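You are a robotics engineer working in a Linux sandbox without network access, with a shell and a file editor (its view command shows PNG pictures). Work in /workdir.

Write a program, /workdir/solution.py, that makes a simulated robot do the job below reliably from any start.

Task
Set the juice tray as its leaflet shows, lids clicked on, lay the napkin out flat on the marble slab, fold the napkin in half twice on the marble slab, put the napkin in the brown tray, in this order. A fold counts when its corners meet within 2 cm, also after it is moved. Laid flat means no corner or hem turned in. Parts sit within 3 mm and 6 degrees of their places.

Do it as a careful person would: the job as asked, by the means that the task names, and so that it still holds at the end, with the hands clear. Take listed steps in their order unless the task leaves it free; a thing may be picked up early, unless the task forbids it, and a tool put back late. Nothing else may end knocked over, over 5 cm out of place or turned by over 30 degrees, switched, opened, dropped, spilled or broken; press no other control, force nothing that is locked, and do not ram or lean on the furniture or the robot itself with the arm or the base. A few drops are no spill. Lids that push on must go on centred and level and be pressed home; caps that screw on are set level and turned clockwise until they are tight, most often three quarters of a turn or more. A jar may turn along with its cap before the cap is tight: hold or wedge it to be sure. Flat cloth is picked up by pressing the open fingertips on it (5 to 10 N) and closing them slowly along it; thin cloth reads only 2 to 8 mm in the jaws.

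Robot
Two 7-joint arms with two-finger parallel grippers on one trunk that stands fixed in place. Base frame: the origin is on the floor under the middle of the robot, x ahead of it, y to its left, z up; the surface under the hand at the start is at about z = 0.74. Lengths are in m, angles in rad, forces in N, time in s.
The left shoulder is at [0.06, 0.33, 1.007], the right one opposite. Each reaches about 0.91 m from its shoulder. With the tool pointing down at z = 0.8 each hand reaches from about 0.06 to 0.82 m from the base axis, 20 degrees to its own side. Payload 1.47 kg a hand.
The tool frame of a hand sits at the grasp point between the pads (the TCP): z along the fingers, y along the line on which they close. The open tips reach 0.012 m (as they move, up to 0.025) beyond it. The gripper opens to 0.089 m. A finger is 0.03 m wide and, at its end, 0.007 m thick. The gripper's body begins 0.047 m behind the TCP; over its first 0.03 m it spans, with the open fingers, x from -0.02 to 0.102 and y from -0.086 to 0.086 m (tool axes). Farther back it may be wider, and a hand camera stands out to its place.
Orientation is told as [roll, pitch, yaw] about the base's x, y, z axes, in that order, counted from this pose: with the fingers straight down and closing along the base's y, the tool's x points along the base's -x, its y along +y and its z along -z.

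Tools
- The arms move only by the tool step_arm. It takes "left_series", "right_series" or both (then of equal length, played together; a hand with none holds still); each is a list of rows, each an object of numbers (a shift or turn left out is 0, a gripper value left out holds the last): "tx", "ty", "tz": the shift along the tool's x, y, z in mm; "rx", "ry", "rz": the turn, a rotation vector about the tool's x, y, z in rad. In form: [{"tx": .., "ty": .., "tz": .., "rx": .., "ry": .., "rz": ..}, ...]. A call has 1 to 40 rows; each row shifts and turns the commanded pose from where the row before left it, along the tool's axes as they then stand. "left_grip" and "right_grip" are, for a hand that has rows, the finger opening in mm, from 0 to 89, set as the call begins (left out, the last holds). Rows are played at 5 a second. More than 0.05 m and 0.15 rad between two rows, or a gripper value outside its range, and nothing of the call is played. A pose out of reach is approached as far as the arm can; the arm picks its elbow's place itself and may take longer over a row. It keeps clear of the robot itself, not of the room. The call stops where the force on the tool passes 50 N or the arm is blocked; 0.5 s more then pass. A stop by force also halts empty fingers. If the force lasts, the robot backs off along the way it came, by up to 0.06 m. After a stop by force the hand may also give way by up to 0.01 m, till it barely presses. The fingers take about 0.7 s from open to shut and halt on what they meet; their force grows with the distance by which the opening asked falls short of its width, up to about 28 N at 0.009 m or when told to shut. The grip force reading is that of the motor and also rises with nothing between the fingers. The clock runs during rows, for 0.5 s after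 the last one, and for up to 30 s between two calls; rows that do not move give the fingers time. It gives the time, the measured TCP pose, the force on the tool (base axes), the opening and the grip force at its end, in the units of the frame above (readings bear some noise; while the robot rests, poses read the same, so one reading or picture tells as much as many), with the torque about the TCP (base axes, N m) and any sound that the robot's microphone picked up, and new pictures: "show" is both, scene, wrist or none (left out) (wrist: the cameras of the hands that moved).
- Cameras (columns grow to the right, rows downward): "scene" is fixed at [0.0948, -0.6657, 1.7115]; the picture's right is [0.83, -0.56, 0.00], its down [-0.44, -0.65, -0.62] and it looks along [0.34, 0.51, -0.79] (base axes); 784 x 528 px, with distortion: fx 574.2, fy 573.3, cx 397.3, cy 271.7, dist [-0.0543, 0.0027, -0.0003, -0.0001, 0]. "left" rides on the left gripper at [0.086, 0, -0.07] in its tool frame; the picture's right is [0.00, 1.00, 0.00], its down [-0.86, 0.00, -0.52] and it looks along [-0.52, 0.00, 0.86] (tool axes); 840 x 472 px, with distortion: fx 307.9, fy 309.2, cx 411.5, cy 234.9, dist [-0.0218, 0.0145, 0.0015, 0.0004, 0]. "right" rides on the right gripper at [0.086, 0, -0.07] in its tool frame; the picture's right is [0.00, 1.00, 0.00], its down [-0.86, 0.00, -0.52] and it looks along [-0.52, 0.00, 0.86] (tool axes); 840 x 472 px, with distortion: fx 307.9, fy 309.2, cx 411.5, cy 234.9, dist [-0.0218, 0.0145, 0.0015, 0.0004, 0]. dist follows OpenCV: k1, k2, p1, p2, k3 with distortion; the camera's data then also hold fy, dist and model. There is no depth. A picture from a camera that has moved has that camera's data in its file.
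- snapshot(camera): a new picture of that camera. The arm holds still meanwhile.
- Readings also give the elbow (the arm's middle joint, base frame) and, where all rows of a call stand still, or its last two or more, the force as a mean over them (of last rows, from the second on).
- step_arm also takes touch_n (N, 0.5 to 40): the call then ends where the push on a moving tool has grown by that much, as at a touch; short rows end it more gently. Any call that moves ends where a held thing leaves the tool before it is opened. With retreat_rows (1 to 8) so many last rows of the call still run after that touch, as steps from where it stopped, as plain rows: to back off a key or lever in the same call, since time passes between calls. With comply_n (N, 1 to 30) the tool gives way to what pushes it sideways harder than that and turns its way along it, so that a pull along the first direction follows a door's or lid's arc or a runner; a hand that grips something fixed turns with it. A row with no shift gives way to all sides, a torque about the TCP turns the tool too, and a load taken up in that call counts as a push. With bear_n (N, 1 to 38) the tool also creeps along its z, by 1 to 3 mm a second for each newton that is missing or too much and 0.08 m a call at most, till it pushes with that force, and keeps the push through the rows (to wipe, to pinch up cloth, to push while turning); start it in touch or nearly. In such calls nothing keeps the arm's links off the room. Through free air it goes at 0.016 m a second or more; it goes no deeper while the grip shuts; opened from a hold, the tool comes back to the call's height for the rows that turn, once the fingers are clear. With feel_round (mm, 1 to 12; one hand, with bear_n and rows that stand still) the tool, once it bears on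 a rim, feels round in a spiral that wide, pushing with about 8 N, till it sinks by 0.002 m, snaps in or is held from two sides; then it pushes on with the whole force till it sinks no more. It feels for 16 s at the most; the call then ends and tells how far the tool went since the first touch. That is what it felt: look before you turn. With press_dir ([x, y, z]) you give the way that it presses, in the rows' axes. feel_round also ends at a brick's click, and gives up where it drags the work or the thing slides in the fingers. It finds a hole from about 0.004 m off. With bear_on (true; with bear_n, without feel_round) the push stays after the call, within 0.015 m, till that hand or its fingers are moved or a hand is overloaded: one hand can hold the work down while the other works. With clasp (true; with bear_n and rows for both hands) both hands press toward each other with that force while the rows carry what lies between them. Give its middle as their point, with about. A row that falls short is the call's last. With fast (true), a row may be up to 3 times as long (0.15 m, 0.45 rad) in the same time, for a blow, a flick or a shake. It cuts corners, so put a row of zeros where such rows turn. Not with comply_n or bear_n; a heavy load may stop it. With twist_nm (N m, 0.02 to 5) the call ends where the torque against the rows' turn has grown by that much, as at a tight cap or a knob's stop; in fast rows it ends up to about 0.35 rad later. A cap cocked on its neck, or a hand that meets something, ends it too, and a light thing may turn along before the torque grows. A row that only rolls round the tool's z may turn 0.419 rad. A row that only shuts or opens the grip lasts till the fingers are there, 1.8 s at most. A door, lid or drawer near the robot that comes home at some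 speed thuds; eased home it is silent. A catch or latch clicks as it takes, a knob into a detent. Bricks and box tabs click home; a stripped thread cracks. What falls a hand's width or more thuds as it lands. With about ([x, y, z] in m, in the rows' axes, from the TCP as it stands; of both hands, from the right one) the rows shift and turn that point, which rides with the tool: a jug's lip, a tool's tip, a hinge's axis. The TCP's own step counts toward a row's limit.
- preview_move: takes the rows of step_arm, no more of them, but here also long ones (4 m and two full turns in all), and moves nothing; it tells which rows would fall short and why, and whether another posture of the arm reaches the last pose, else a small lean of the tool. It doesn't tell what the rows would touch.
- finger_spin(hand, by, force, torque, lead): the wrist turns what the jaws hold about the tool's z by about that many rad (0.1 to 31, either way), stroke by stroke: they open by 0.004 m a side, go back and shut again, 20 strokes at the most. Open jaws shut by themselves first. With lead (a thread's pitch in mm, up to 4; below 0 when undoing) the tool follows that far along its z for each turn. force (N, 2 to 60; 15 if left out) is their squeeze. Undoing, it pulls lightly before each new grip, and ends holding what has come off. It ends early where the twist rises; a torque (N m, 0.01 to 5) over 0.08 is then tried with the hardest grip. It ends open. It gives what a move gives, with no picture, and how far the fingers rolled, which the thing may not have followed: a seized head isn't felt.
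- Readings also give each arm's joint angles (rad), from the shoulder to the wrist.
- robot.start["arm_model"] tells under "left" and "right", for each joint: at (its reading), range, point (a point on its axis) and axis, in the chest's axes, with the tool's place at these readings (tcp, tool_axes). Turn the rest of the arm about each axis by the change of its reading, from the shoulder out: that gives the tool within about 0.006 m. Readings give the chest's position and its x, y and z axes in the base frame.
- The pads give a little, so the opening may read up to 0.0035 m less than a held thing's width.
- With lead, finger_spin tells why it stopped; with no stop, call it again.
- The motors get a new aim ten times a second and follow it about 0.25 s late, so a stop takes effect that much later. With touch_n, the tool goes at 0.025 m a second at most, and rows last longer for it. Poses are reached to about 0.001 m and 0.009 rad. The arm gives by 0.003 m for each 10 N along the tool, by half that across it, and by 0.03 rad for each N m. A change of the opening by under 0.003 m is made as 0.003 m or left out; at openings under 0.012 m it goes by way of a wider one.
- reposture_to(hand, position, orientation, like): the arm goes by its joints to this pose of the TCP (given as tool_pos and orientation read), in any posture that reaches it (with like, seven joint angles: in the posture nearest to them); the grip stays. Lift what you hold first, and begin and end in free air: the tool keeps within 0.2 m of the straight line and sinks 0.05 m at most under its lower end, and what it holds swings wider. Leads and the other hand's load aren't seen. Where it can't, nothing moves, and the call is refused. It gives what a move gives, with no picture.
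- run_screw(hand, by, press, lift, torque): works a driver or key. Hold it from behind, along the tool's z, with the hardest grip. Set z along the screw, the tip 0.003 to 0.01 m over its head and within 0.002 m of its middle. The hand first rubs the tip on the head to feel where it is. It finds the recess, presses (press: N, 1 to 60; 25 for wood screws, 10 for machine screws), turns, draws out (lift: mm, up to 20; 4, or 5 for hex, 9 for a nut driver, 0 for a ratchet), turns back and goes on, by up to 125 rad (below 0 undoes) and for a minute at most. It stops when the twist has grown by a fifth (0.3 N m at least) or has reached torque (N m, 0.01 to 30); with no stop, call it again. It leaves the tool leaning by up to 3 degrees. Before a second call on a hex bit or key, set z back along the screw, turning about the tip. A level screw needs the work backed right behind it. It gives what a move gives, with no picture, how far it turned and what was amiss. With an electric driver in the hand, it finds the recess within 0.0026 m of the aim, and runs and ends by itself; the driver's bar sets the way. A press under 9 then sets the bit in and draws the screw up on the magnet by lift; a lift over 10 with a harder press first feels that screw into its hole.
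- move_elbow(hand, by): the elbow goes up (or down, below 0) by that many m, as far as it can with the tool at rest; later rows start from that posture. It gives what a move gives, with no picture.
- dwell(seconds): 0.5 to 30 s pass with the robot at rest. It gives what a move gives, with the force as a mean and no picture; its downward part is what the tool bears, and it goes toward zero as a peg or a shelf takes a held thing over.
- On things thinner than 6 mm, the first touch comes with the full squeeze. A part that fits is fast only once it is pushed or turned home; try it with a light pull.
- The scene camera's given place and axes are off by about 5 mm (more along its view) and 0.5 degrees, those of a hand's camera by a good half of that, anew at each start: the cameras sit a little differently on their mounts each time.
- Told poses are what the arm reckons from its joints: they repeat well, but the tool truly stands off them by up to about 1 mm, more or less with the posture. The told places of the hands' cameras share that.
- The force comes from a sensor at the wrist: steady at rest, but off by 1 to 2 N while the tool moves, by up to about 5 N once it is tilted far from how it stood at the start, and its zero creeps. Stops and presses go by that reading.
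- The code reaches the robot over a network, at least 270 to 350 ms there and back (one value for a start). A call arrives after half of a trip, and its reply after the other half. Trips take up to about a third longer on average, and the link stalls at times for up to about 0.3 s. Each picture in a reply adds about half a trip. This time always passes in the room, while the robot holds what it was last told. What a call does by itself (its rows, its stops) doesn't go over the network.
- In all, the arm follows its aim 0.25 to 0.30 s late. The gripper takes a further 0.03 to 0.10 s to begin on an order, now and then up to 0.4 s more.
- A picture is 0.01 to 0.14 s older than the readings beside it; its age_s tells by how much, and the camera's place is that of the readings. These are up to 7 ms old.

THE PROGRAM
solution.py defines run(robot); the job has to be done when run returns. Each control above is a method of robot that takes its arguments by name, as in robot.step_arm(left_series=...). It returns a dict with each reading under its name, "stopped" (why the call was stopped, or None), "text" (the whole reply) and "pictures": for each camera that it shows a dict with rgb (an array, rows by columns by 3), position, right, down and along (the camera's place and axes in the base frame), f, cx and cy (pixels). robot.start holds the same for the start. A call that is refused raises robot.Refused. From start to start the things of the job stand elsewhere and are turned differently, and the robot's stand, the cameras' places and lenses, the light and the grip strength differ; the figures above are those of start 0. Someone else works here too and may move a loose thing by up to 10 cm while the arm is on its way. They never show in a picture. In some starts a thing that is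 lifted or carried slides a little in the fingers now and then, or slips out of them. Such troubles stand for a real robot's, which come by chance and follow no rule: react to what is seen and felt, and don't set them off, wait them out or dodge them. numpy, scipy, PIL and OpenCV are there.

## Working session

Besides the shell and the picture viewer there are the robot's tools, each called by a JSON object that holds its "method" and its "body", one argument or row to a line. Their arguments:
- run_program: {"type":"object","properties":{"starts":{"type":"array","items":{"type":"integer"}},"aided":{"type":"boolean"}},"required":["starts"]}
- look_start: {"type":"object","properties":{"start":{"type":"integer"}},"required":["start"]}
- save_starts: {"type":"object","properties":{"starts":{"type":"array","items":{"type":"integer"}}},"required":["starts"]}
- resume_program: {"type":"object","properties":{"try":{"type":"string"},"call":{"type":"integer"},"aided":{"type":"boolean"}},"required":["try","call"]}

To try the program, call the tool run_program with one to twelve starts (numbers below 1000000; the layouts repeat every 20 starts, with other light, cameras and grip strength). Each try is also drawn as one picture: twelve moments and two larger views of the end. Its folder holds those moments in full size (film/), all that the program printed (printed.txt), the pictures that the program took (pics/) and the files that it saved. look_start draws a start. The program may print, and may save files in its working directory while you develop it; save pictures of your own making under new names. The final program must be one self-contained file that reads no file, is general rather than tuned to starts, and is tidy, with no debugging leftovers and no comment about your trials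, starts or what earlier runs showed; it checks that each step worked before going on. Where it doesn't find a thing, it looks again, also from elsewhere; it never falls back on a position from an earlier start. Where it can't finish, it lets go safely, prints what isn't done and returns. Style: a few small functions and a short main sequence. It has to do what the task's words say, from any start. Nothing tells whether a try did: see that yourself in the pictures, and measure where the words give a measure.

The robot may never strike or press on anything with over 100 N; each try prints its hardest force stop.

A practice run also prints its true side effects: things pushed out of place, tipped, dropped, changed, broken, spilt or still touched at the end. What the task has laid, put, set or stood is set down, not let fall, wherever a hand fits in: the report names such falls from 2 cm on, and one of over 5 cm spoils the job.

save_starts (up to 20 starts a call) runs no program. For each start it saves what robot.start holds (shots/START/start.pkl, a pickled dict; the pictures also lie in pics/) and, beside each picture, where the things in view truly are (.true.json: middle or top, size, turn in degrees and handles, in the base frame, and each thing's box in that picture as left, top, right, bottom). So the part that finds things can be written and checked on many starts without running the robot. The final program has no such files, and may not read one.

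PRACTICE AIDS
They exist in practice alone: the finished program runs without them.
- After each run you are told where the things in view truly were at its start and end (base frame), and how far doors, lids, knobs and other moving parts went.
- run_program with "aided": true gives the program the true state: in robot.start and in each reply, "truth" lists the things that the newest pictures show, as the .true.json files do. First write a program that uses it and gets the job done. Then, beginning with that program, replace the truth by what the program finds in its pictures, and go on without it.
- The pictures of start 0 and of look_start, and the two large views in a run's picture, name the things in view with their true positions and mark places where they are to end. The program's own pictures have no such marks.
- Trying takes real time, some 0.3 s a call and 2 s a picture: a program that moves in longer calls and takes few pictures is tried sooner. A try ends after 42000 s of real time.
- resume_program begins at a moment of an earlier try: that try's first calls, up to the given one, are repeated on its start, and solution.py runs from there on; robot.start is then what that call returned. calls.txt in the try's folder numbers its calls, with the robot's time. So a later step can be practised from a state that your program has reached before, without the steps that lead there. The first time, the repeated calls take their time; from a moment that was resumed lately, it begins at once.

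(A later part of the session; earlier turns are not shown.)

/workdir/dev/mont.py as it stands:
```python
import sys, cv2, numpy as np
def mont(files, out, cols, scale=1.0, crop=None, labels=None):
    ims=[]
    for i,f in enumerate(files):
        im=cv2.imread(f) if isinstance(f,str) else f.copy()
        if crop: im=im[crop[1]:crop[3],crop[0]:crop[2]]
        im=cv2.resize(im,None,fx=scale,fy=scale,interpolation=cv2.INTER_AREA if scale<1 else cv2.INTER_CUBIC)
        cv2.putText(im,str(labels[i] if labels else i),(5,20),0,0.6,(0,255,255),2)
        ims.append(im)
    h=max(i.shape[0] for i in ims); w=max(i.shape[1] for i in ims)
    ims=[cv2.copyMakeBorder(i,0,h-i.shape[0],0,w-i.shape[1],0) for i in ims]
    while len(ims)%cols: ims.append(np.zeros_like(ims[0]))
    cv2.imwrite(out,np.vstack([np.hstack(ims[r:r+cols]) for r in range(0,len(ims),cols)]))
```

View /workdir/dev/m1.png

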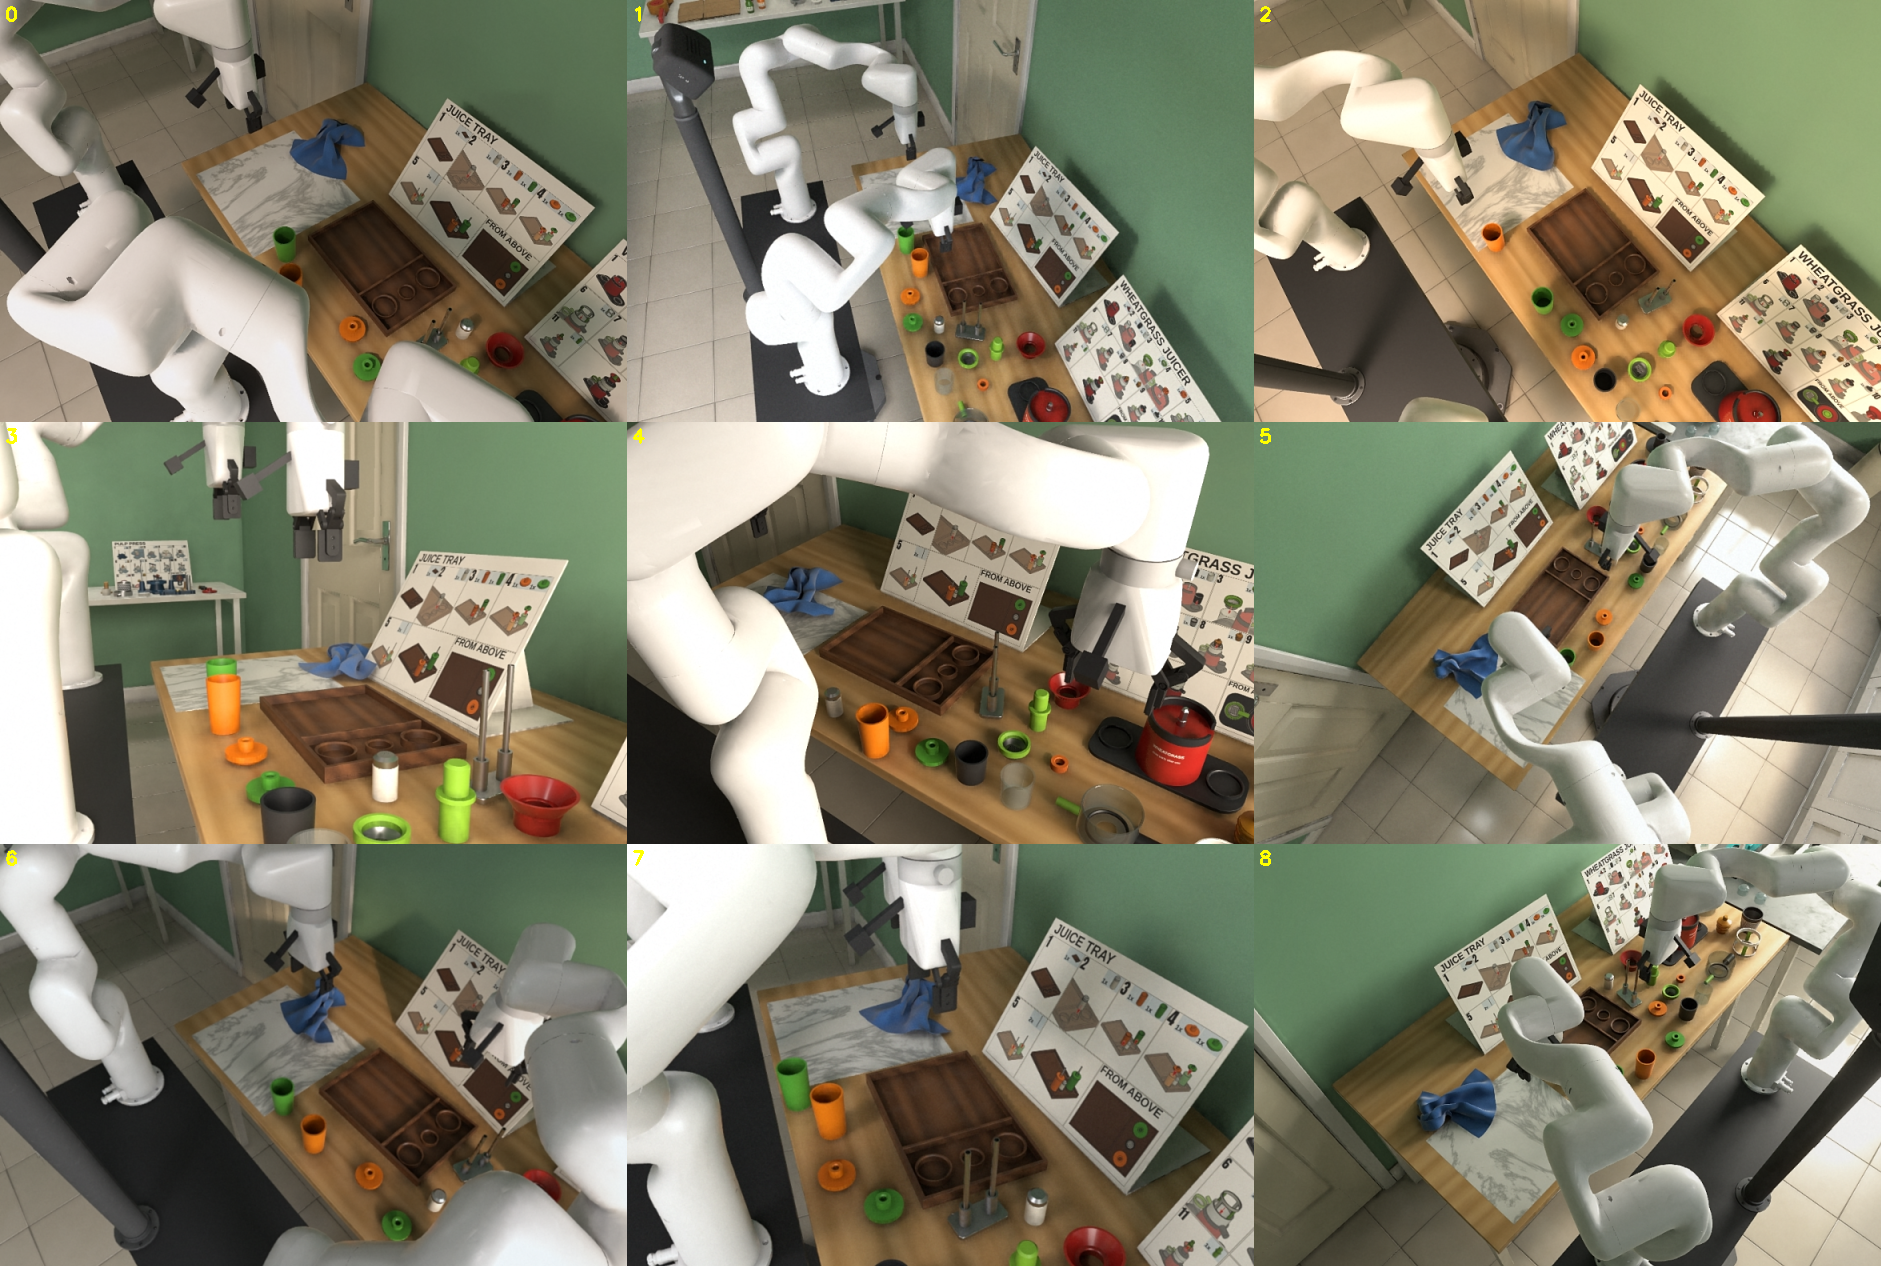

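View /workdir/dev/m2.png

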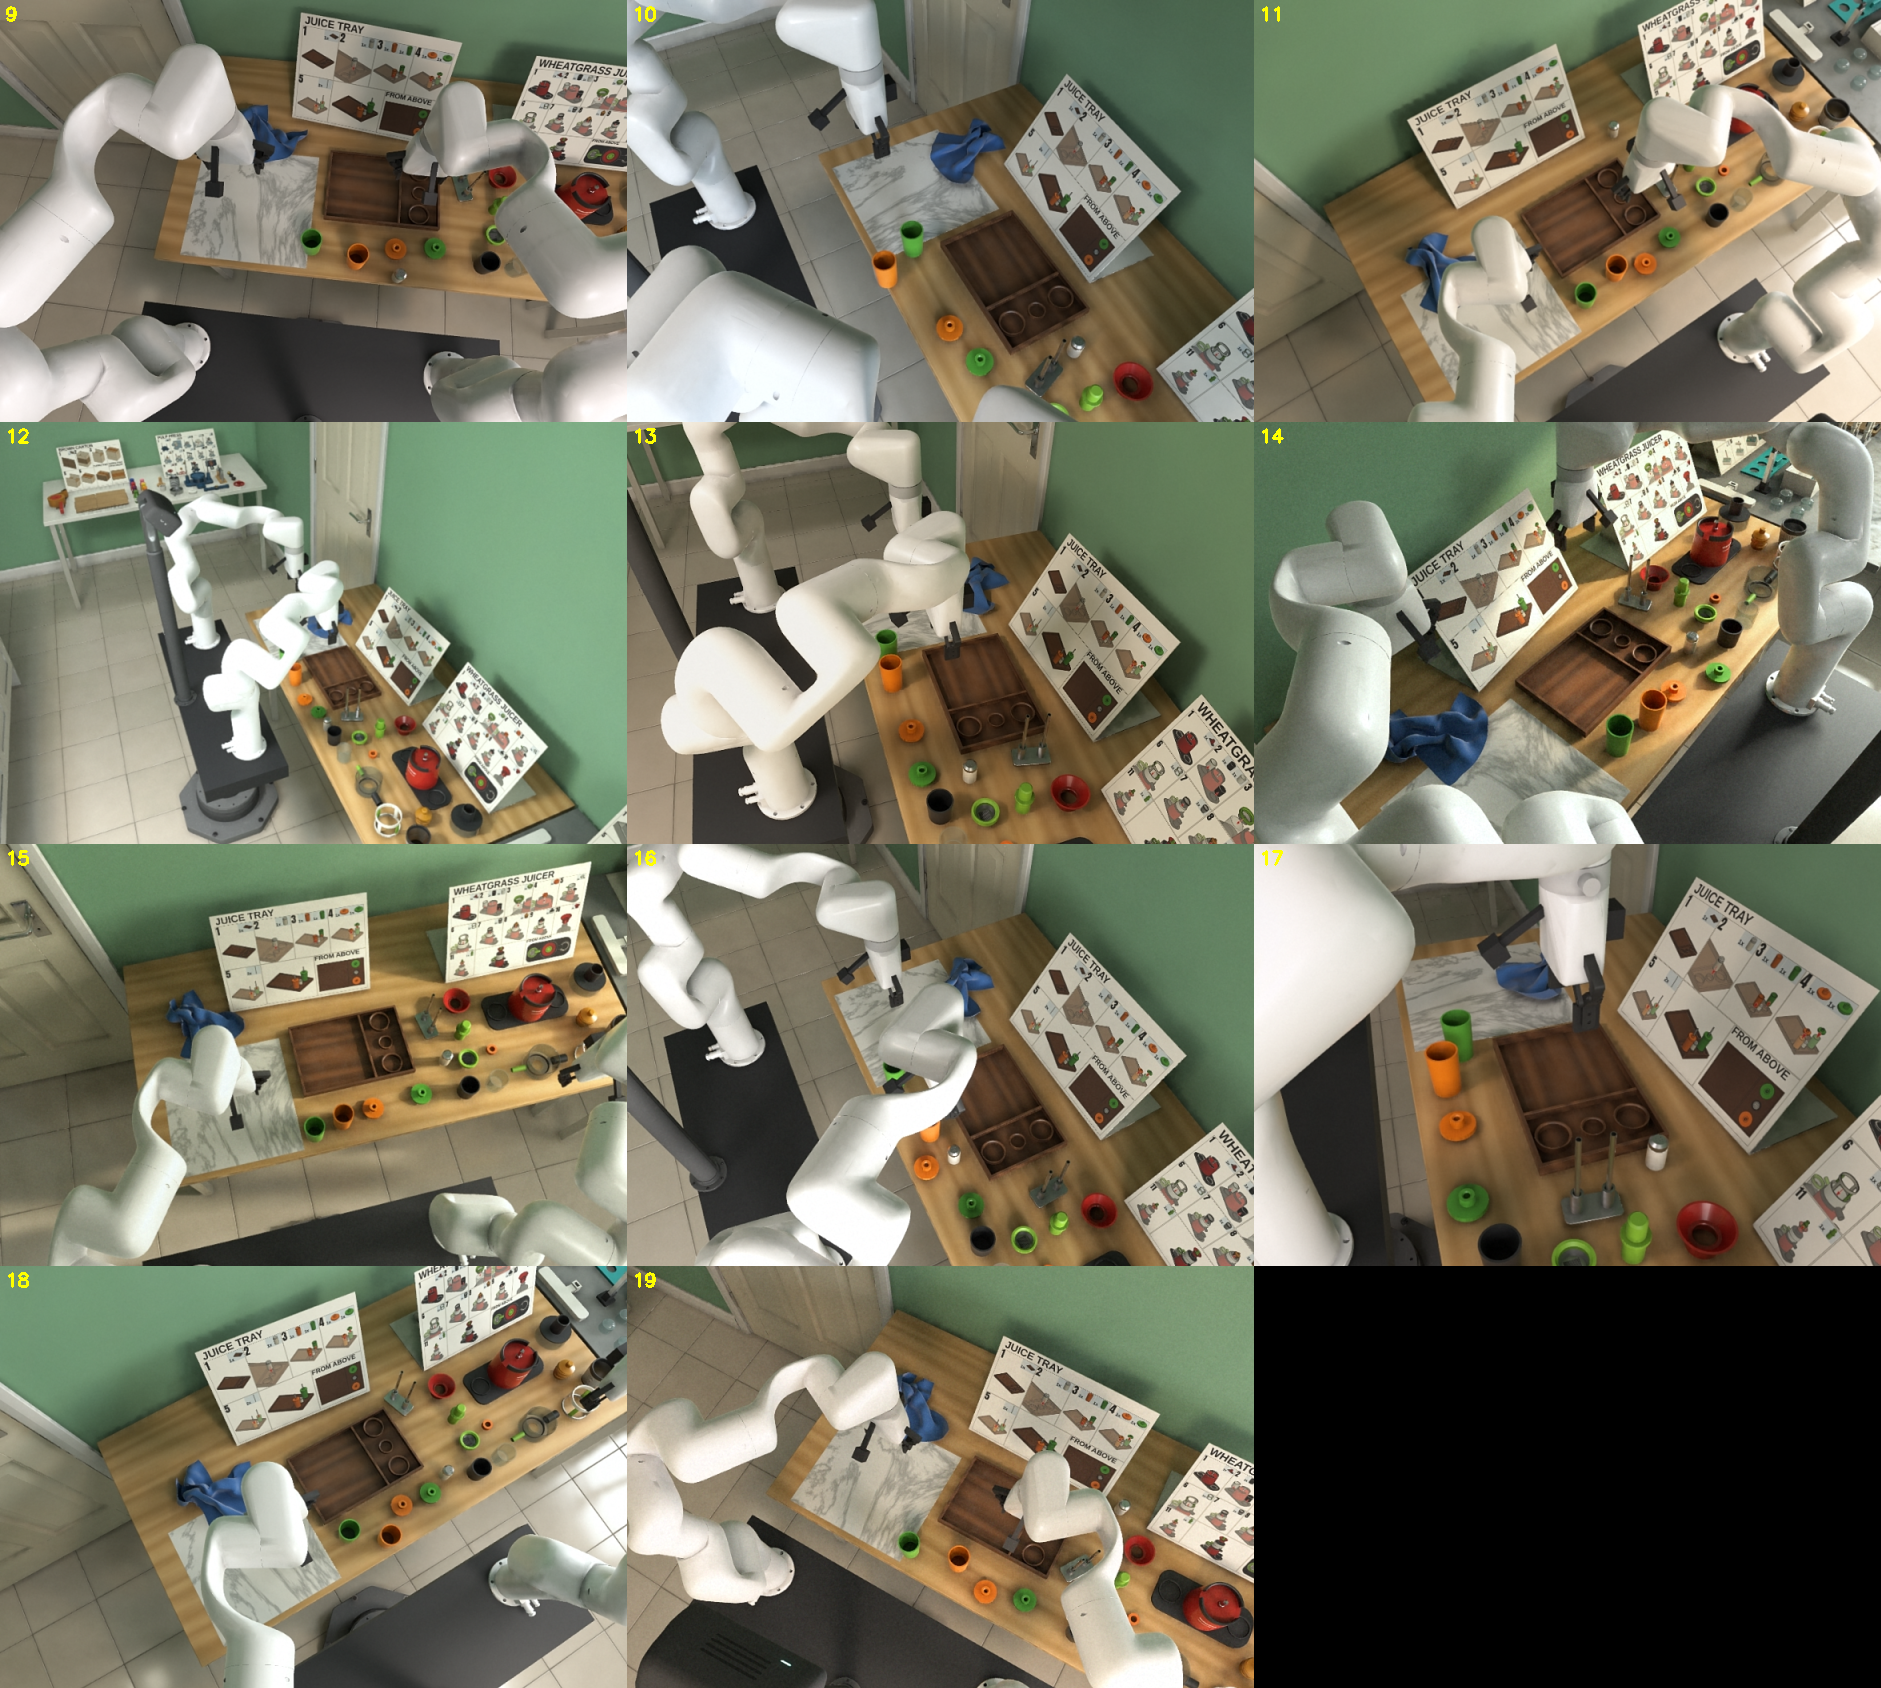

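```bash
cd /workdir; cat > solution.py <<'E'
import numpy as np, os, sys, pickle
from scipy.spatial.transform import Rotation as Rot
R0=np.diag([-1.,1,-1])
def rpy(r=0,p=0,y=0): return Rot.from_euler('xyz',[r,p,y]).as_matrix()@R0
class B:
    def __init__(s,robot): s.r=robot; s.st=robot.start
    def pose(s,h): return np.array(s.st[h+'_tool_pos']), rpy(*s.st[h+'_orientation'])
    def go(s,h,p,R,show='none',grip=None,**kw):
        p0,Ra=s.pose(h); p=np.array(p,float)
        rv=Rot.from_matrix(Ra.T@R).as_rotvec()
        n=int(max(1,np.ceil(np.linalg.norm(p-p0)/0.04),np.ceil(np.linalg.norm(rv)/0.13)))
        rows=[];Rc=Ra
        for i in range(n):
            t=Rc.T@(p-p0)/n*1000; w=rv/n
            rows.append(dict(tx=t[0],ty=t[1],tz=t[2],rx=w[0],ry=w[1],rz=w[2]))
            Rc=Rc@Rot.from_rotvec(w).as_matrix()
        a={h+'_series':rows,'show':show}
        if grip is not None: a[h+'_grip']=grip
        s.st=s.r.step_arm(**a,**kw)
        p1,R1=s.pose(h)
        print(h,'err',np.round((p1-p)*1000,1),np.round(Rot.from_matrix(R.T@R1).as_rotvec(),4),s.st['stopped'],s.st['time'])
        return s.st
def run(robot):
    print(os.getcwd(), os.listdir('.'), sys.path)
    print([a for a in dir(robot) if not a.startswith('_')])
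    b=B(robot)
    r=b.go('right',[0.45,-0.35,1.02],rpy(0,0,0),show='wrist')
    print(r['text']); print(r.keys())
    b.go('right',[0.60,-0.25,0.98],rpy(0,-0.5,0),show='wrist')
    b.go('right',[0.60,-0.10,0.98],rpy(0,-0.5,0),show='wrist')
    b.go('right',[0.55,-0.30,0.95],rpy(0,0.3,0),show='wrist')
    b.go('right',[0.545,-0.34,0.85],rpy(0,0,0),show='wrist')
    b.go('right',[0.40,-0.38,0.83],rpy(0,0,0),show='wrist')
    b.go('right',[0.36,-0.40,0.95],rpy(0,0,0))
    b.go('right',[0.54,-0.47,0.95],rpy(0,0,0),show='wrist')
    b.go('left',[0.66,0.17,0.92],rpy(0,0,0),show='wrist')
    r=robot.snapshot(camera='left'); print(r.keys(), r['text'])
    r=robot.preview_move(left_series=[dict(tx=-300)]); print(r)
E
```

```text
(no output)
```

{"method": "run_program", "body": {
  "starts": [0],
  "aided": true
}}

```text
start 0: the program ran to its end; ended at 20 s after 11 calls; force stops 0; side effects: none; picture: runs/002_start0/film.png
truly, at the start (base frame, m): white spice shaker middle [0.586, -0.488, 0.767], turned -118.0 degrees; green juice cup middle [0.37, -0.088, 0.782], turned 124.0 degrees; steel straw middle [0.481, -0.467, 0.82], turned -89.0 degrees; orange juice cup middle [0.328, -0.184, 0.782], turned -84.0 degrees; steel straw middle [0.525, -0.466, 0.82], turned -89.0 degrees; green cup lid middle [0.36, -0.432, 0.754], turned -97.0 degrees; orange cup lid middle [0.386, -0.344, 0.754], turned 5.0 degrees; napkin middle [0.685, 0.177, 0.759], its own corners [[0.785, 0.207, 0.744], [0.773, 0.114, 0.741], [0.644, 0.035, 0.741], [0.612, 0.262, 0.741]], 40% lying open; marble slab top [0.465, 0.125, 0.74], turned -90.0 degrees; brown tray top [0.545, -0.185, 0.746], turned -90.0 degrees; clear shot beaker middle [0.355, -0.607, 0.767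], turned -90.0 degrees; clear juicing bowl middle [0.38, -0.75, 0.767], turned -90.0 degrees; black pulp beaker middle [0.355, -0.522, 0.767], turned -90.0 degrees; orange shaft seal middle [0.455, -0.635, 0.746], turned -90.0 degrees; green froth sieve middle [0.44, -0.555, 0.752], turned -90.0 degrees; white wiper cage middle [0.37, -0.905, 0.771], turned -70.0 degrees
truly, at the end (base frame, m): white spice shaker middle [0.586, -0.488, 0.767], turned -118.0 degrees; green juice cup middle [0.37, -0.088, 0.782], turned 124.0 degrees; steel straw middle [0.481, -0.467, 0.82], turned -89.0 degrees; orange juice cup middle [0.328, -0.184, 0.782], turned -84.0 degrees; steel straw middle [0.525, -0.466, 0.82], turned -89.0 degrees; green cup lid middle [0.36, -0.432, 0.754], turned -97.0 degrees; orange cup lid middle [0.386, -0.344, 0.754], turned 5.0 degrees; napkin middle [0.685, 0.177, 0.759], its own corners [[0.785, 0.207, 0.744], [0.773, 0.114, 0.741], [0.644, 0.035, 0.741], [0.612, 0.262, 0.741]], 40% lying open; brown tray top [0.545, -0.185, 0.746], turned -90.0 degrees; green pusher middle [0.52, -0.56, 0.781], turned -90.0 degrees; steel straw holder middle [0.503, -0.467, 0.762], turned -89.0 degrees; red feed hopper middle [0.615, -0.575, 0.76], turned -90.0 degrees; green froth sieve middle [0.44, -0.555, 0.752], turned -90.0 degrees; black pulp beaker middle [0.355, -0.522, 0.767], turned -90.0 degrees; orange shaft seal middle [0.455, -0.635, 0.746], turned -90.0 degrees; clear shot beaker middle [0.355, -0.607, 0.767], turned -90.0 degrees
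tretched; short by 0.213 m and 0.0 rad; no clear posture reaches the last pose from here)', 'truth': [{'name': 'white spice shaker', 'centre': [0.586, -0.488, 0.767], 'size': [0.03, 0.03, 0.054], 'yaw': -118.0, 'tilt': 0, 'foot_top_z': [0.74, 0.794]}, {'name': 'green juice cup', 'centre': [0.37, -0.088, 0.782], 'size': [0.054, 0.054, 0.085], 'yaw': 124.0, 'tilt': 0, 'foot_top_z': [0.74, 0.825]}, {'name': 'steel straw', 'centre': [0.481, -0.467, 0.82], 'size': [0.008, 0.008, 0.145], 'yaw': -89.0, 'tilt': 0, 'foot_top_z': [0.748, 0.893]}, {'name': 'orange juice cup', 'centre': [0.328, -0.184, 0.782], 'size': [0.054, 0.054, 0.085], 'yaw': -84.0, 'tilt': 0, 'foot_top_z': [0.74, 0.825]}, {'name': 'steel straw', 'centre': [0.525, -0.466, 0.82], 'size': [0.008, 0.008, 0.145], 'yaw': -89.0, 'tilt': 0, 'foot_top_z': [0.748, 0.893]}, {'name': 'green cup lid', 'centre': [0.36, -0.432, 0.754], 'size': [0.058, 0.058, 0.028], 'yaw': -97.0, 'tilt': 0, 'foot_top_z': [0.74, 0.768]}, {'name': 'orange cup lid', 'centre': [0.386, -0.344, 0.754], 'size': [0.058, 0.058, 0.028], 'yaw': 5.0, 'tilt': 0, 'foot_top_z': [0.74, 0.768]}, {'name': 'napkin', 'centre': [0.685, 0.177, 0.759], 'corners': [[0.567, 0.216, 0.746], [0.644, 0.035, 0.741], [0.79, 0.143, 0.745], [0.746, 0.246, 0.766]], 'top_z': 0.801, 'own_corners': [[0.785, 0.207, 0.744], [0.773, 0.114, 0.741], [0.644, 0.035, 0.741], [0.612, 0.262, 0.741]], 'lies_open': 0.4}, {'name': 'marble slab', 'top': [0.465, 0.125, 0.74], 'size': [0.34, 0.33], 'yaw': -90.0}, {'name': 'brown tray', 'top': [0.545, -0.185, 0.746], 'size': [0.196, 0.196], 'yaw': -90.0}, {'name': 'green pusher', 'centre': [0.52, -0.56, 0.781], 'size': [0.04, 0.04, 0.082], 'yaw': -90.0, 'tilt': 0, 'foot_top_z': [0.74, 0.822]}, {'name': 'steel straw holder', 'centre': [0.503, -0.467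, 0.762], 'size': [0.044, 0.084, 0.045], 'yaw': -89.0, 'tilt': 0, 'foot_top_z': [0.74, 0.785]}, {'name': 'red feed hopper', 'centre': [0.615, -0.575, 0.76], 'size': [0.08, 0.08, 0.04], 'yaw': -90.0, 'tilt': 0, 'foot_top_z': [0.74, 0.78]}, {'name': 'green froth sieve', 'centre': [0.44, -0.555, 0.752], 'size': [0.056, 0.056, 0.025], 'yaw': -90.0, 'tilt': 0, 'foot_top_z': [0.74, 0.765]}, {'name': 'orange shaft seal', 'centre': [0.455, -0.635, 0.746], 'size': [0.029, 0.029, 0.013], 'yaw': -90.0, 'tilt': 0, 'foot_top_z': [0.74, 0.753]}, {'name': 'brown tray', 'centre': [0.545, -0.24, 0.751], 'size': [0.32, 0.21, 0.022], 'yaw': -90.0, 'tilt': 0, 'foot_top_z': [0.74, 0.762]}], 'pictures': {}}
```

```bash
cd /workdir; ls -R runs | head -70; cut -c1-400 runs/002_start0/printed.txt | head -70; cat runs/002_start0/calls.txt
```

```text
runs:
002_start0

runs/002_start0:
calls.txt
film
film.png
pics
printed.txt
solution.py

runs/002_start0/film:
00_0s.png
01_0s.png
02_7s.png
03_7s.png
04_7s.png
05_13s.png
06_13s.png
07_19s.png
08_19s.png
09_19s.png
10_20s.png
11_20s.png

runs/002_start0/pics:
000_left.json
000_left.png
000_right.json
000_right.png
000_scene.json
000_scene.png
001_right.json
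001_right.png
002_right.json
002_right.png
003_right.json
003_right.png
005_right.json
005_right.png
006_right.json
006_right.png
007_right.json
007_right.png
010_right.json
010_right.png
011_left.json
011_left.png
013_left.json
013_left.png
['Refused', 'start']
right err [-0.3  0.1 -0.1] [0.002 0.    0.   ] None 2.9
time: 2.9
left_tool_pos: [0.3853, 0.0713, 1.0766]
left_orientation: [0.0, -0.004, 0.0]
left_force: [-0.3, 0.1, 0.1]
left_moment: [-0.01, -0.04, 0.0]
left_grip_width: 0.0888
left_grasp_force: 0.0
left_joint angles: [0.698, -0.216, -0.023, 1.957, -0.007, 1.4, -2.464]
left_elbow: [0.052, 0.338, 1.3039]
right_tool_pos: [0.4497, -0.3499, 1.0199]
right_orientation: [-0.002, 0.0, 0.0]
right_force: [-0.3, -0.1, 0.0]
right_moment: [0.03, -0.04, 0.0]
right_grip_width: 0.0888
right_grasp_force: 0.0
right_joint angles: [-0.737, -0.365, 0.593, 2.185, 0.209, 1.269, 2.904]
right_elbow: [0.0319, -0.265, 1.296]
right joints allow a turn about the tool's z of: [0.175, -6.283]
chest position: [-0.0001, -0.0, 1.0069]
chest axes: [[1.0, 0.0001, 0.0], [-0.0001, 1.0, 0.0], [0.0, 0.0, 1.0]]
dict_keys(['stopped', 'text', 'time', 'left_tool_pos', 'left_orientation', 'left_force', 'left_moment', 'left_grip_width', 'left_grasp_force', 'left_joint angles', 'left_elbow', 'right_tool_pos', 'right_orientation', 'right_force', 'right_moment', 'right_grip_width', 'right_grasp_force', 'right_joint angles', 'right_elbow', "right joints allow a turn about the tool's z of", 'chest position', 'ches
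right err [-0.1  0.3 -0.1] [-0.001   0.006  -0.0018] None 4.9
right err [ 1.1 -1.2  0.6] [ 0.0004 -0.01    0.0044] None 6.7
right err [0.2 0.5 0.1] [-0.0024  0.002  -0.0019] None 9.2
right err [-0.9  0.   0.6] [ 0.004  0.007 -0.004] None 10.8
right err [ 0.2 -0.1 -1.6] [-0.002 -0.007  0.004] None 12.6
right err [0.1 0.7 0.6] [ 0.003 -0.004 -0.005] None 14.4
right err [ 0.5 -0.9 -1. ] [-0.002  0.009  0.003] None 16.3
left err [-0.2 -0.2  0.2] [0.    0.    0.002] None 19.1
dict_keys(['stopped', 'text', 'taken', 'truth', 'pictures']) taken
{'stopped': None, 'text': 'left hand would fall short: row 1 (row 1: the arm is stretched; short by 0.213 m and 0.0 rad; no clear posture reaches the last pose from here)', 'left hand would fall short': 'row 1 (row 1: the arm is stretched; short by 0.213 m and 0.0 rad; no clear posture reaches the last pose from here)', 'truth': [{'name': 'white spice shaker', 'centre': [0.586, -0.488, 0.767], 'si
1 2.9 s step_arm
2 4.9 s step_arm
3 6.7 s step_arm
4 9.2 s step_arm
5 10.8 s step_arm
6 12.6 s step_arm
7 14.4 s step_arm
8 16.3 s step_arm
9 19.1 s step_arm
10 19.6 s snapshot
11 20.0 s preview_move
```

```bash
cd /workdir/dev; python3 -c "
from mont import mont
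import cv2
P='../runs/002_start0/pics/'
ims=[cv2.rotate(cv2.imread(P+f),cv2.ROTATE_180) for f in ['002_right.png','003_right.png']]
mont(ims,'m1.png',1,1.6)
mont([P+f for f in ['001_right.png','005_right.png','006_right.png','007_right.png','010_right.png','011_left.png']],'m2.png',2,1.0)
"
```

```text
(no output)
```

View /workdir/dev/m1.png

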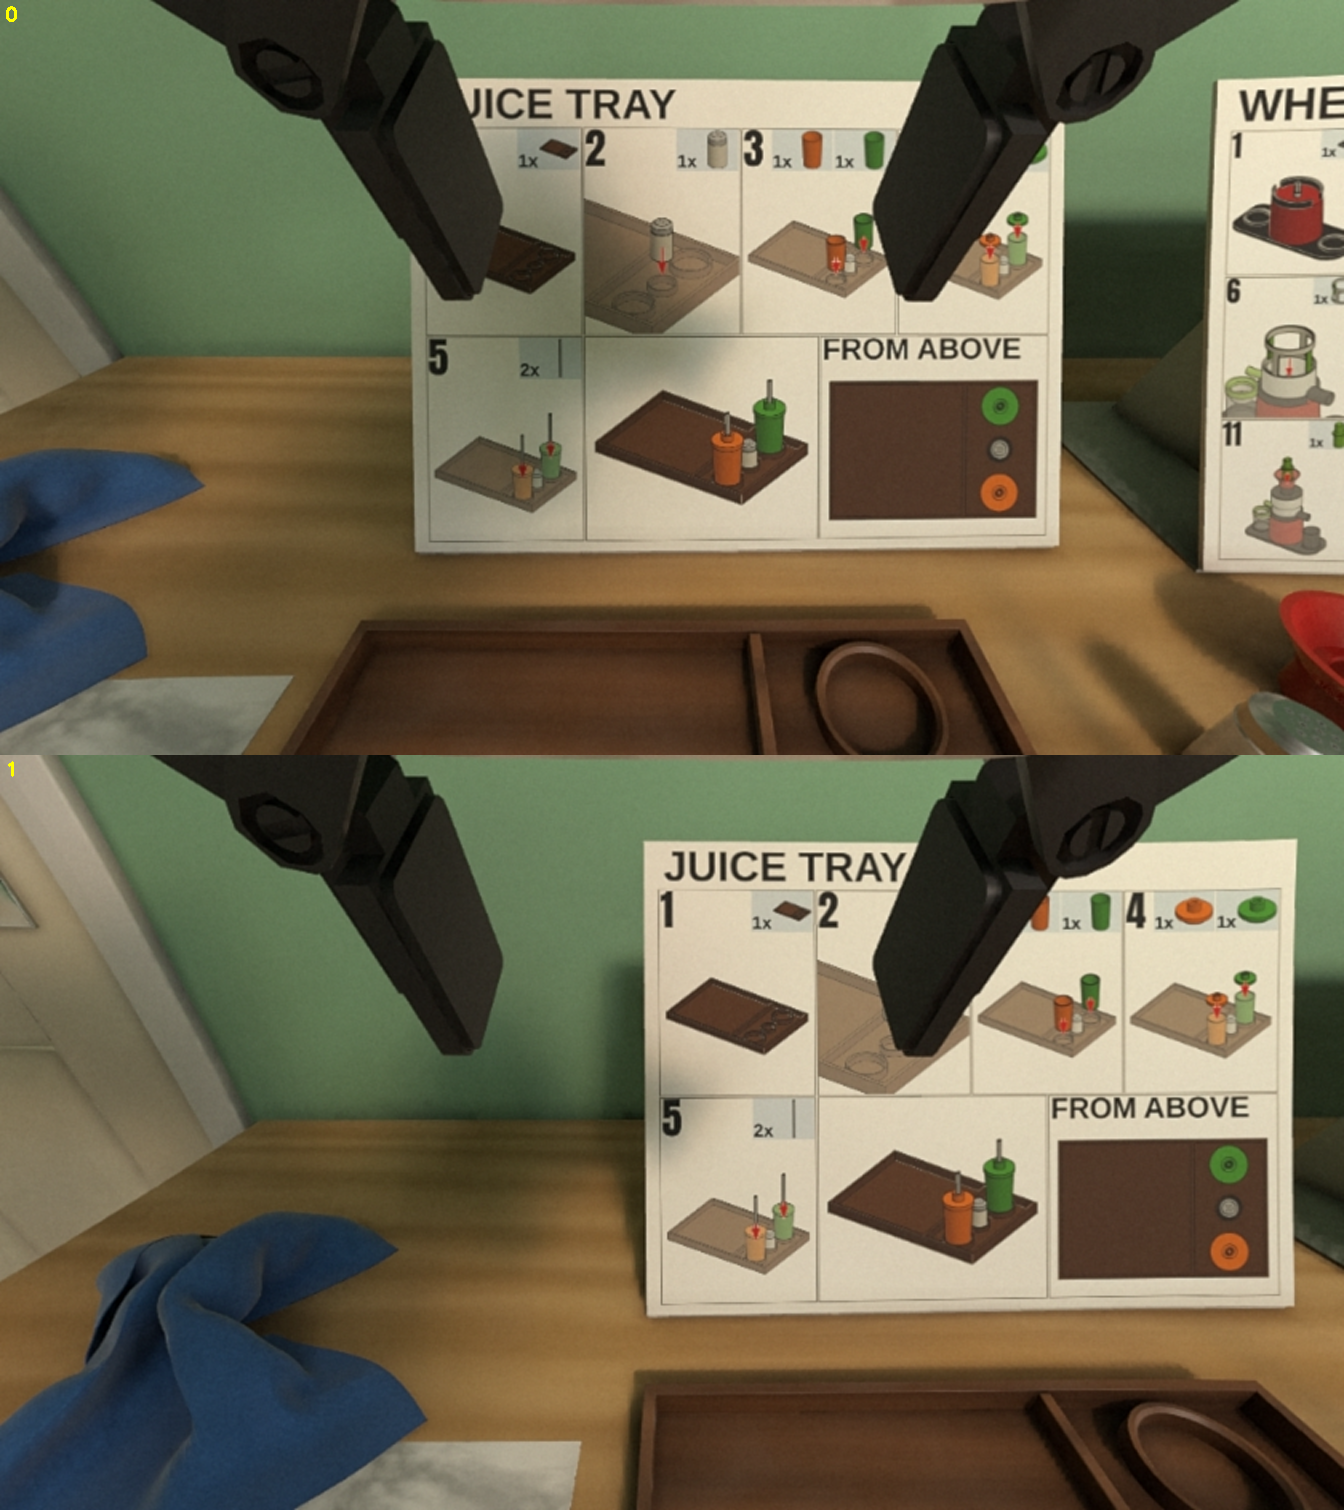

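View /workdir/dev/m2.png

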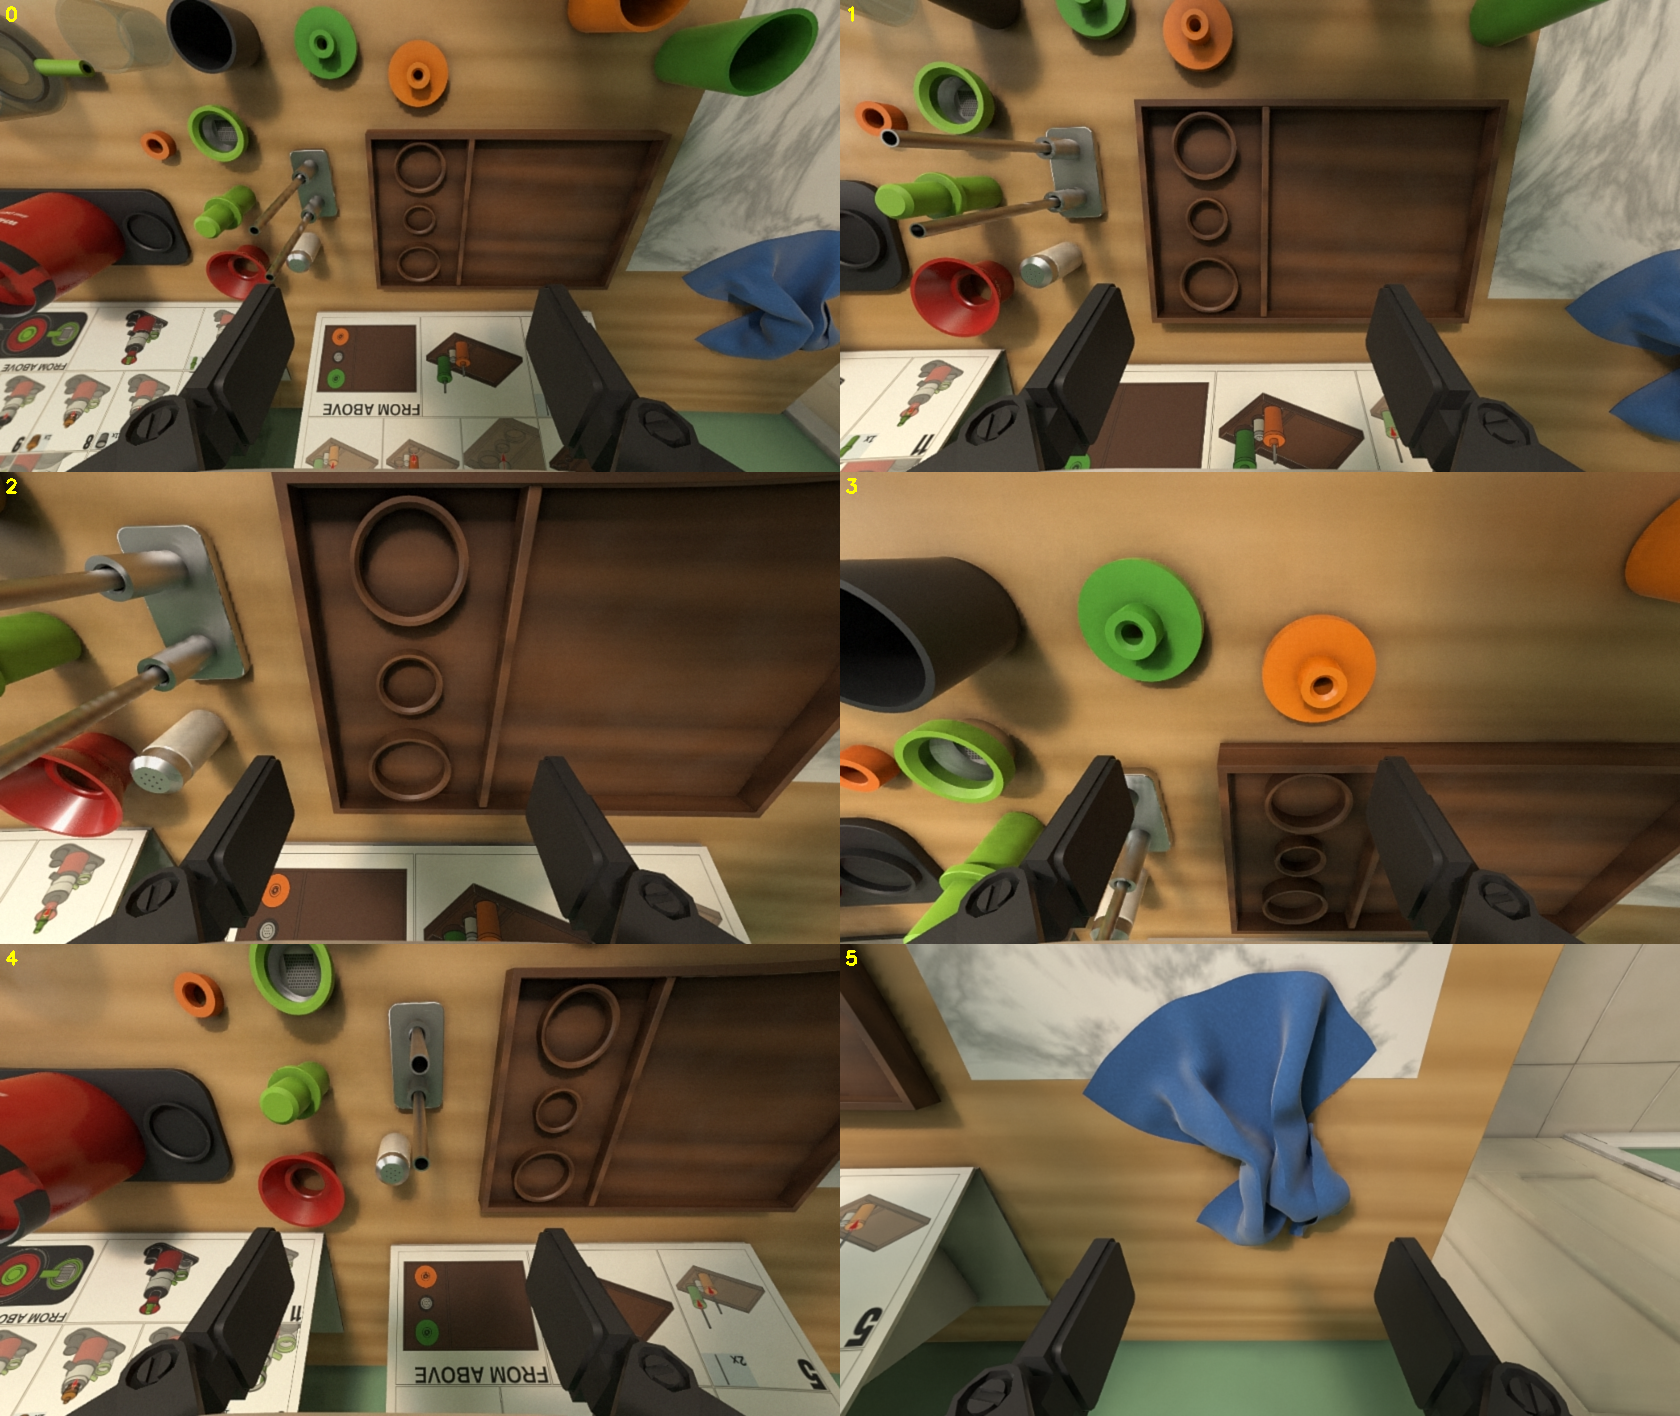

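```bash
cd /workdir/dev; cat > geo.py <<'E'
import numpy as np, cv2, json, pickle
def project(pic,P):
    P=np.asarray(P,float); d=P-np.array(pic['position'])
    z=d@np.array(pic['along']); x=d@np.array(pic['right'])/z; y=d@np.array(pic['down'])/z
    k1,k2,p1,p2,k3=pic['dist']; r2=x*x+y*y; g=1+k1*r2+k2*r2**2+k3*r2**3
    u=(x*g+2*p1*x*y+p2*(r2+2*x*x))*pic['f']+pic['cx']; v=(y*g+p1*(r2+2*y*y)+2*p2*x*y)*pic['fy']+pic['cy']
    return np.stack([u,v],-1)
def ortho(pic,c,half,z,res=0.001):
    n=int(2*half/res); a=(half-np.arange(n)*res)
    X,Y=np.meshgrid(c[0]+a,c[1]+a,indexing='ij')
    uv=project(pic,np.stack([X,Y,np.full_like(X,z)],-1)).astype(np.float32)
    return cv2.remap(pic['rgb'],uv[...,0],uv[...,1],cv2.INTER_LINEAR)
def load(path):
    p=json.load(open(path[:-4]+'.json')); p['rgb']=cv2.imread(path)[...,::-1].copy(); return p
def truth(i):
    th={}
    for c in ['scene','left','right']:
        for t in json.load(open(f'/workdir/shots/{i}/pics/000_{c}.true.json'))['things']:
            th[(t['name'],tuple(t.get('centre',t.get('top'))))]=t
    return list(th.values())
E
python3 - <<'E'
from geo import *; from mont import mont
ims=[]
for i in range(20):
    s=pickle.load(open(f'../shots/{i}/start.pkl','rb'))
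    n=[t for t in truth(i) if t['name']=='napkin'][0]
    oc=np.array(n['own_corners']); 
    sl=[t for t in truth(i) if t['name']=='marble slab'][0]
    print(i,s['left_tool_pos'],s['left_orientation'],s['right_tool_pos'],np.round(np.array(s['left_joint angles'])[[0,2,4,6]],1),np.round(np.array(s['right_joint angles'])[[0,2,4,6]],1))
    print('     ',np.round((oc-sl['top'])*1000).astype(int).tolist(), np.round(np.linalg.norm(oc-np.roll(oc,1,0),axis=1),3))
    im=ortho(s['pictures']['left'],n['centre'],0.18,0.745)[...,::-1].copy()
    for k,c in enumerate(oc):
        cv2.circle(im,(int((n['centre'][1]+0.18-c[1])*1000),int((n['centre'][0]+0.18-c[0])*1000)),3,(0,0,255),-1)
    ims.append(im)
mont(ims,'m1.png',5)
E
```

```text
0 [0.3853, 0.0711, 1.0766] [0.0, -0.004, 0.0] [0.2707, -0.6711, 1.0113] [ 0.7 -0.  -0.  -2.5] [-1.   0.   0.   2.1]
      [[320, 82, 4], [308, -11, 1], [179, -90, 1], [147, 137, 1]] [0.182 0.094 0.151 0.229]
1 [0.442, 0.2308, 1.0099] [0.0, 0.0, 0.0] [0.4353, -0.1557, 1.0022] [ 1.3 -0.9 -0.4 -2.5] [ 1.5 -0.9 -0.3 -2.5]
      [[312, 116, 6], [340, 53, 7], [283, -106, 1], [136, 58, 1]] [0.185 0.069 0.169 0.22 ]
2 [0.3725, 0.1207, 1.0727] [0.0, 0.0, 0.0] [0.3523, -0.6034, 1.0864] [ 0.9 -0.3 -0.1 -2.5] [-0.9  0.1  0.   2.4]
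      [[292, 101, 14], [290, 19, 4], [145, -93, 24], [100, 141, 1]] [0.197 0.083 0.184 0.239]
3 [0.3664, 0.1376, 1.0846] [0.0, 0.0, 0.0] [0.422, -0.1903, 1.0232] [ 1.1 -0.4 -0.2 -2.4] [ 1.4 -0.9 -0.4 -2.4]
      [[305, 73, 28], [357, 20, 2], [250, -119, 36], [136, 61, 9]] [0.17  0.079 0.179 0.215]
4 [0.43, 0.1714, 1.0122] [0.0, 0.0, 0.0] [0.3396, -0.6174, 1.0449] [ 0.7 -0.2 -0.1 -2.7] [-1.   0.1  0.   2.3]
      [[225, 44, 18], [242, -20, 1], [115, -114, 16], [93, 88, 21]] [0.139 0.068 0.159 0.203]
5 [0.4247, 0.1838, 1.0546] [0.0, 0.0, 0.002] [0.4231, -0.1867, 1.0454] [ 0.7 -0.3 -0.1 -2.7] [ 1.4 -0.9 -0.4 -2.4]
      [[270, 97, 1], [311, 36, 1], [191, -111, 36], [93, 92, 1]] [0.177 0.073 0.193 0.228]
6 [0.4482, 0.1152, 1.0157] [0.0, 0.0, 0.002] [0.563, -0.2693, 0.9892] [ 0.6 -0.  -0.  -2.6] [ 2.  -1.6 -0.7 -2.5]
      [[271, 69, 1], [245, -14, 1], [116, -102, 2], [101, 120, 1]] [0.177 0.087 0.156 0.223]
7 [0.4602, 0.0484, 0.999] [0.0, 0.0, 0.0] [0.4045, -0.2258, 1.0391] [ 0.5  0.1 -0.  -2.5] [ 1.3 -0.8 -0.4 -2.4]
      [[228, 79, 17], [260, 31, 1], [191, -109, 7], [26, 54, 1]] [0.204 0.06  0.156 0.232]
8 [0.4157, 0.2033, 1.0656] [0.0, 0.0, 0.0] [0.4083, -0.2181, 1.0383] [ 0.7 -0.3 -0.1 -2.7] [ 1.4 -0.8 -0.4 -2.4]
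      [[240, 140, 11], [296, 81, 1], [240, -73, 1], [66, 73, 1]] [0.187 0.082 0.164 0.227]
9 [0.4176, 0.2, 1.0887] [0.005, 0.002, 0.0] [0.4876, -0.1868, 0.9821] [ 0.7 -0.3 -0.1 -2.7] [ 0.5 -0.1 -0.  -2.8]
      [[311, 89, 1], [335, 7, 1], [255, -128, 7], [128, 36, 2]] [0.191 0.085 0.157 0.207]
10 [0.3879, 0.0578, 1.0852] [0.0, 0.0, 0.002] [0.3072, -0.6456, 1.0723] [ 0.6  0.1  0.  -2.5] [-0.9 -0.  -0.   2.2]
      [[310, 92, 1], [304, 6, 2], [118, -74, 29], [165, 159, 1]] [0.16  0.086 0.204 0.239]
11 [0.4531, 0.0965, 0.9894] [-0.002, 0.002, 0.003] [0.4432, -0.2413, 1.0906] [ 0.5  0.1  0.  -2.6] [ 1.6 -1.  -0.6 -2.4]
      [[270, 87, 2], [246, -12, 1], [99, -64, 44], [116, 144, 1]] [0.164 0.102 0.162 0.213]
12 [0.4313, 0.1667, 1.0559] [0.002, -0.002, -0.005] [0.408, -0.2189, 1.0773] [ 0.7 -0.2 -0.1 -2.7] [ 1.4 -0.8 -0.4 -2.4]
      [[262, 60, 2], [243, -37, 1], [120, -113, 23], [96, 114, 1]] [0.175 0.099 0.146 0.229]
13 [0.4512, 0.1011, 0.9987] [0.0, 0.002, 0.001] [0.4424, -0.227, 0.9911] [ 0.5  0.1  0.  -2.6] [ 1.5 -1.  -0.5 -2.4]
      [[291, 86, 4], [305, 2, 7], [202, -108, 37], [97, 75, 1]] [0.194 0.085 0.154 0.214]
14 [0.5627, 0.2806, 1.0149] [0.0, 0.0, 0.002] [0.6083, -0.2022, 0.9832] [-1.1  1.6 -0.7 -2.5] [-0.5  0.9 -0.3 -2.7]
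      [[283, 76, 39], [332, 11, 1], [250, -101, 26], [104, 56, 1]] [0.184 0.09  0.141 0.216]
15 [0.4435, 0.1331, 1.0465] [0.0, 0.0, 0.001] [0.3077, -0.6446, 1.03] [ 0.9 -0.4 -0.1 -2.6] [-0.3 -0.5 -0.2  2.4]
      [[360, 102, 9], [376, 43, 14], [231, -86, 43], [178, 113, 1]] [0.183 0.061 0.196 0.21 ]
16 [0.4407, 0.1409, 0.9916] [0.0, 0.0, 0.0] [0.4185, -0.1978, 1.0453] [ 0.7 -0.2 -0.  -2.6] [ 1.4 -0.8 -0.4 -2.4]
      [[274, 83, 1], [266, -5, 4], [177, -85, 29], [83, 90, 1]] [0.191 0.088 0.122 0.201]
17 [0.4493, 0.1134, 1.0573] [-0.002, 0.0, 0.004] [0.4516, -0.2592, 1.0168] [ 0.6 -0.  -0.  -2.6] [ 1.5 -1.  -0.6 -2.4]
      [[241, 53, 7], [241, -31, 1], [121, -107, 46], [62, 100, 1]] [0.185 0.084 0.149 0.22 ]
18 [0.447, 0.1208, 1.0345] [0.0, -0.002, 0.002] [0.3344, -0.6216, 1.0619] [ 0.7 -0.2 -0.  -2.6] [-1.   0.1  0.   2.3]
      [[290, 82, 24], [316, 9, 1], [236, -116, 6], [97, 65, 1]] [0.195 0.081 0.148 0.228]
19 [0.4329, 0.1649, 1.0438] [0.0, 0.0, 0.0] [0.4255, -0.1828, 1.0111] [ 0.7 -0.2 -0.1 -2.7] [ 1.4 -0.9 -0.4 -2.4]
      [[335, 67, 3], [338, 11, 3], [209, -109, 39], [146, 108, 1]] [0.193 0.056 0.18  0.229]
```

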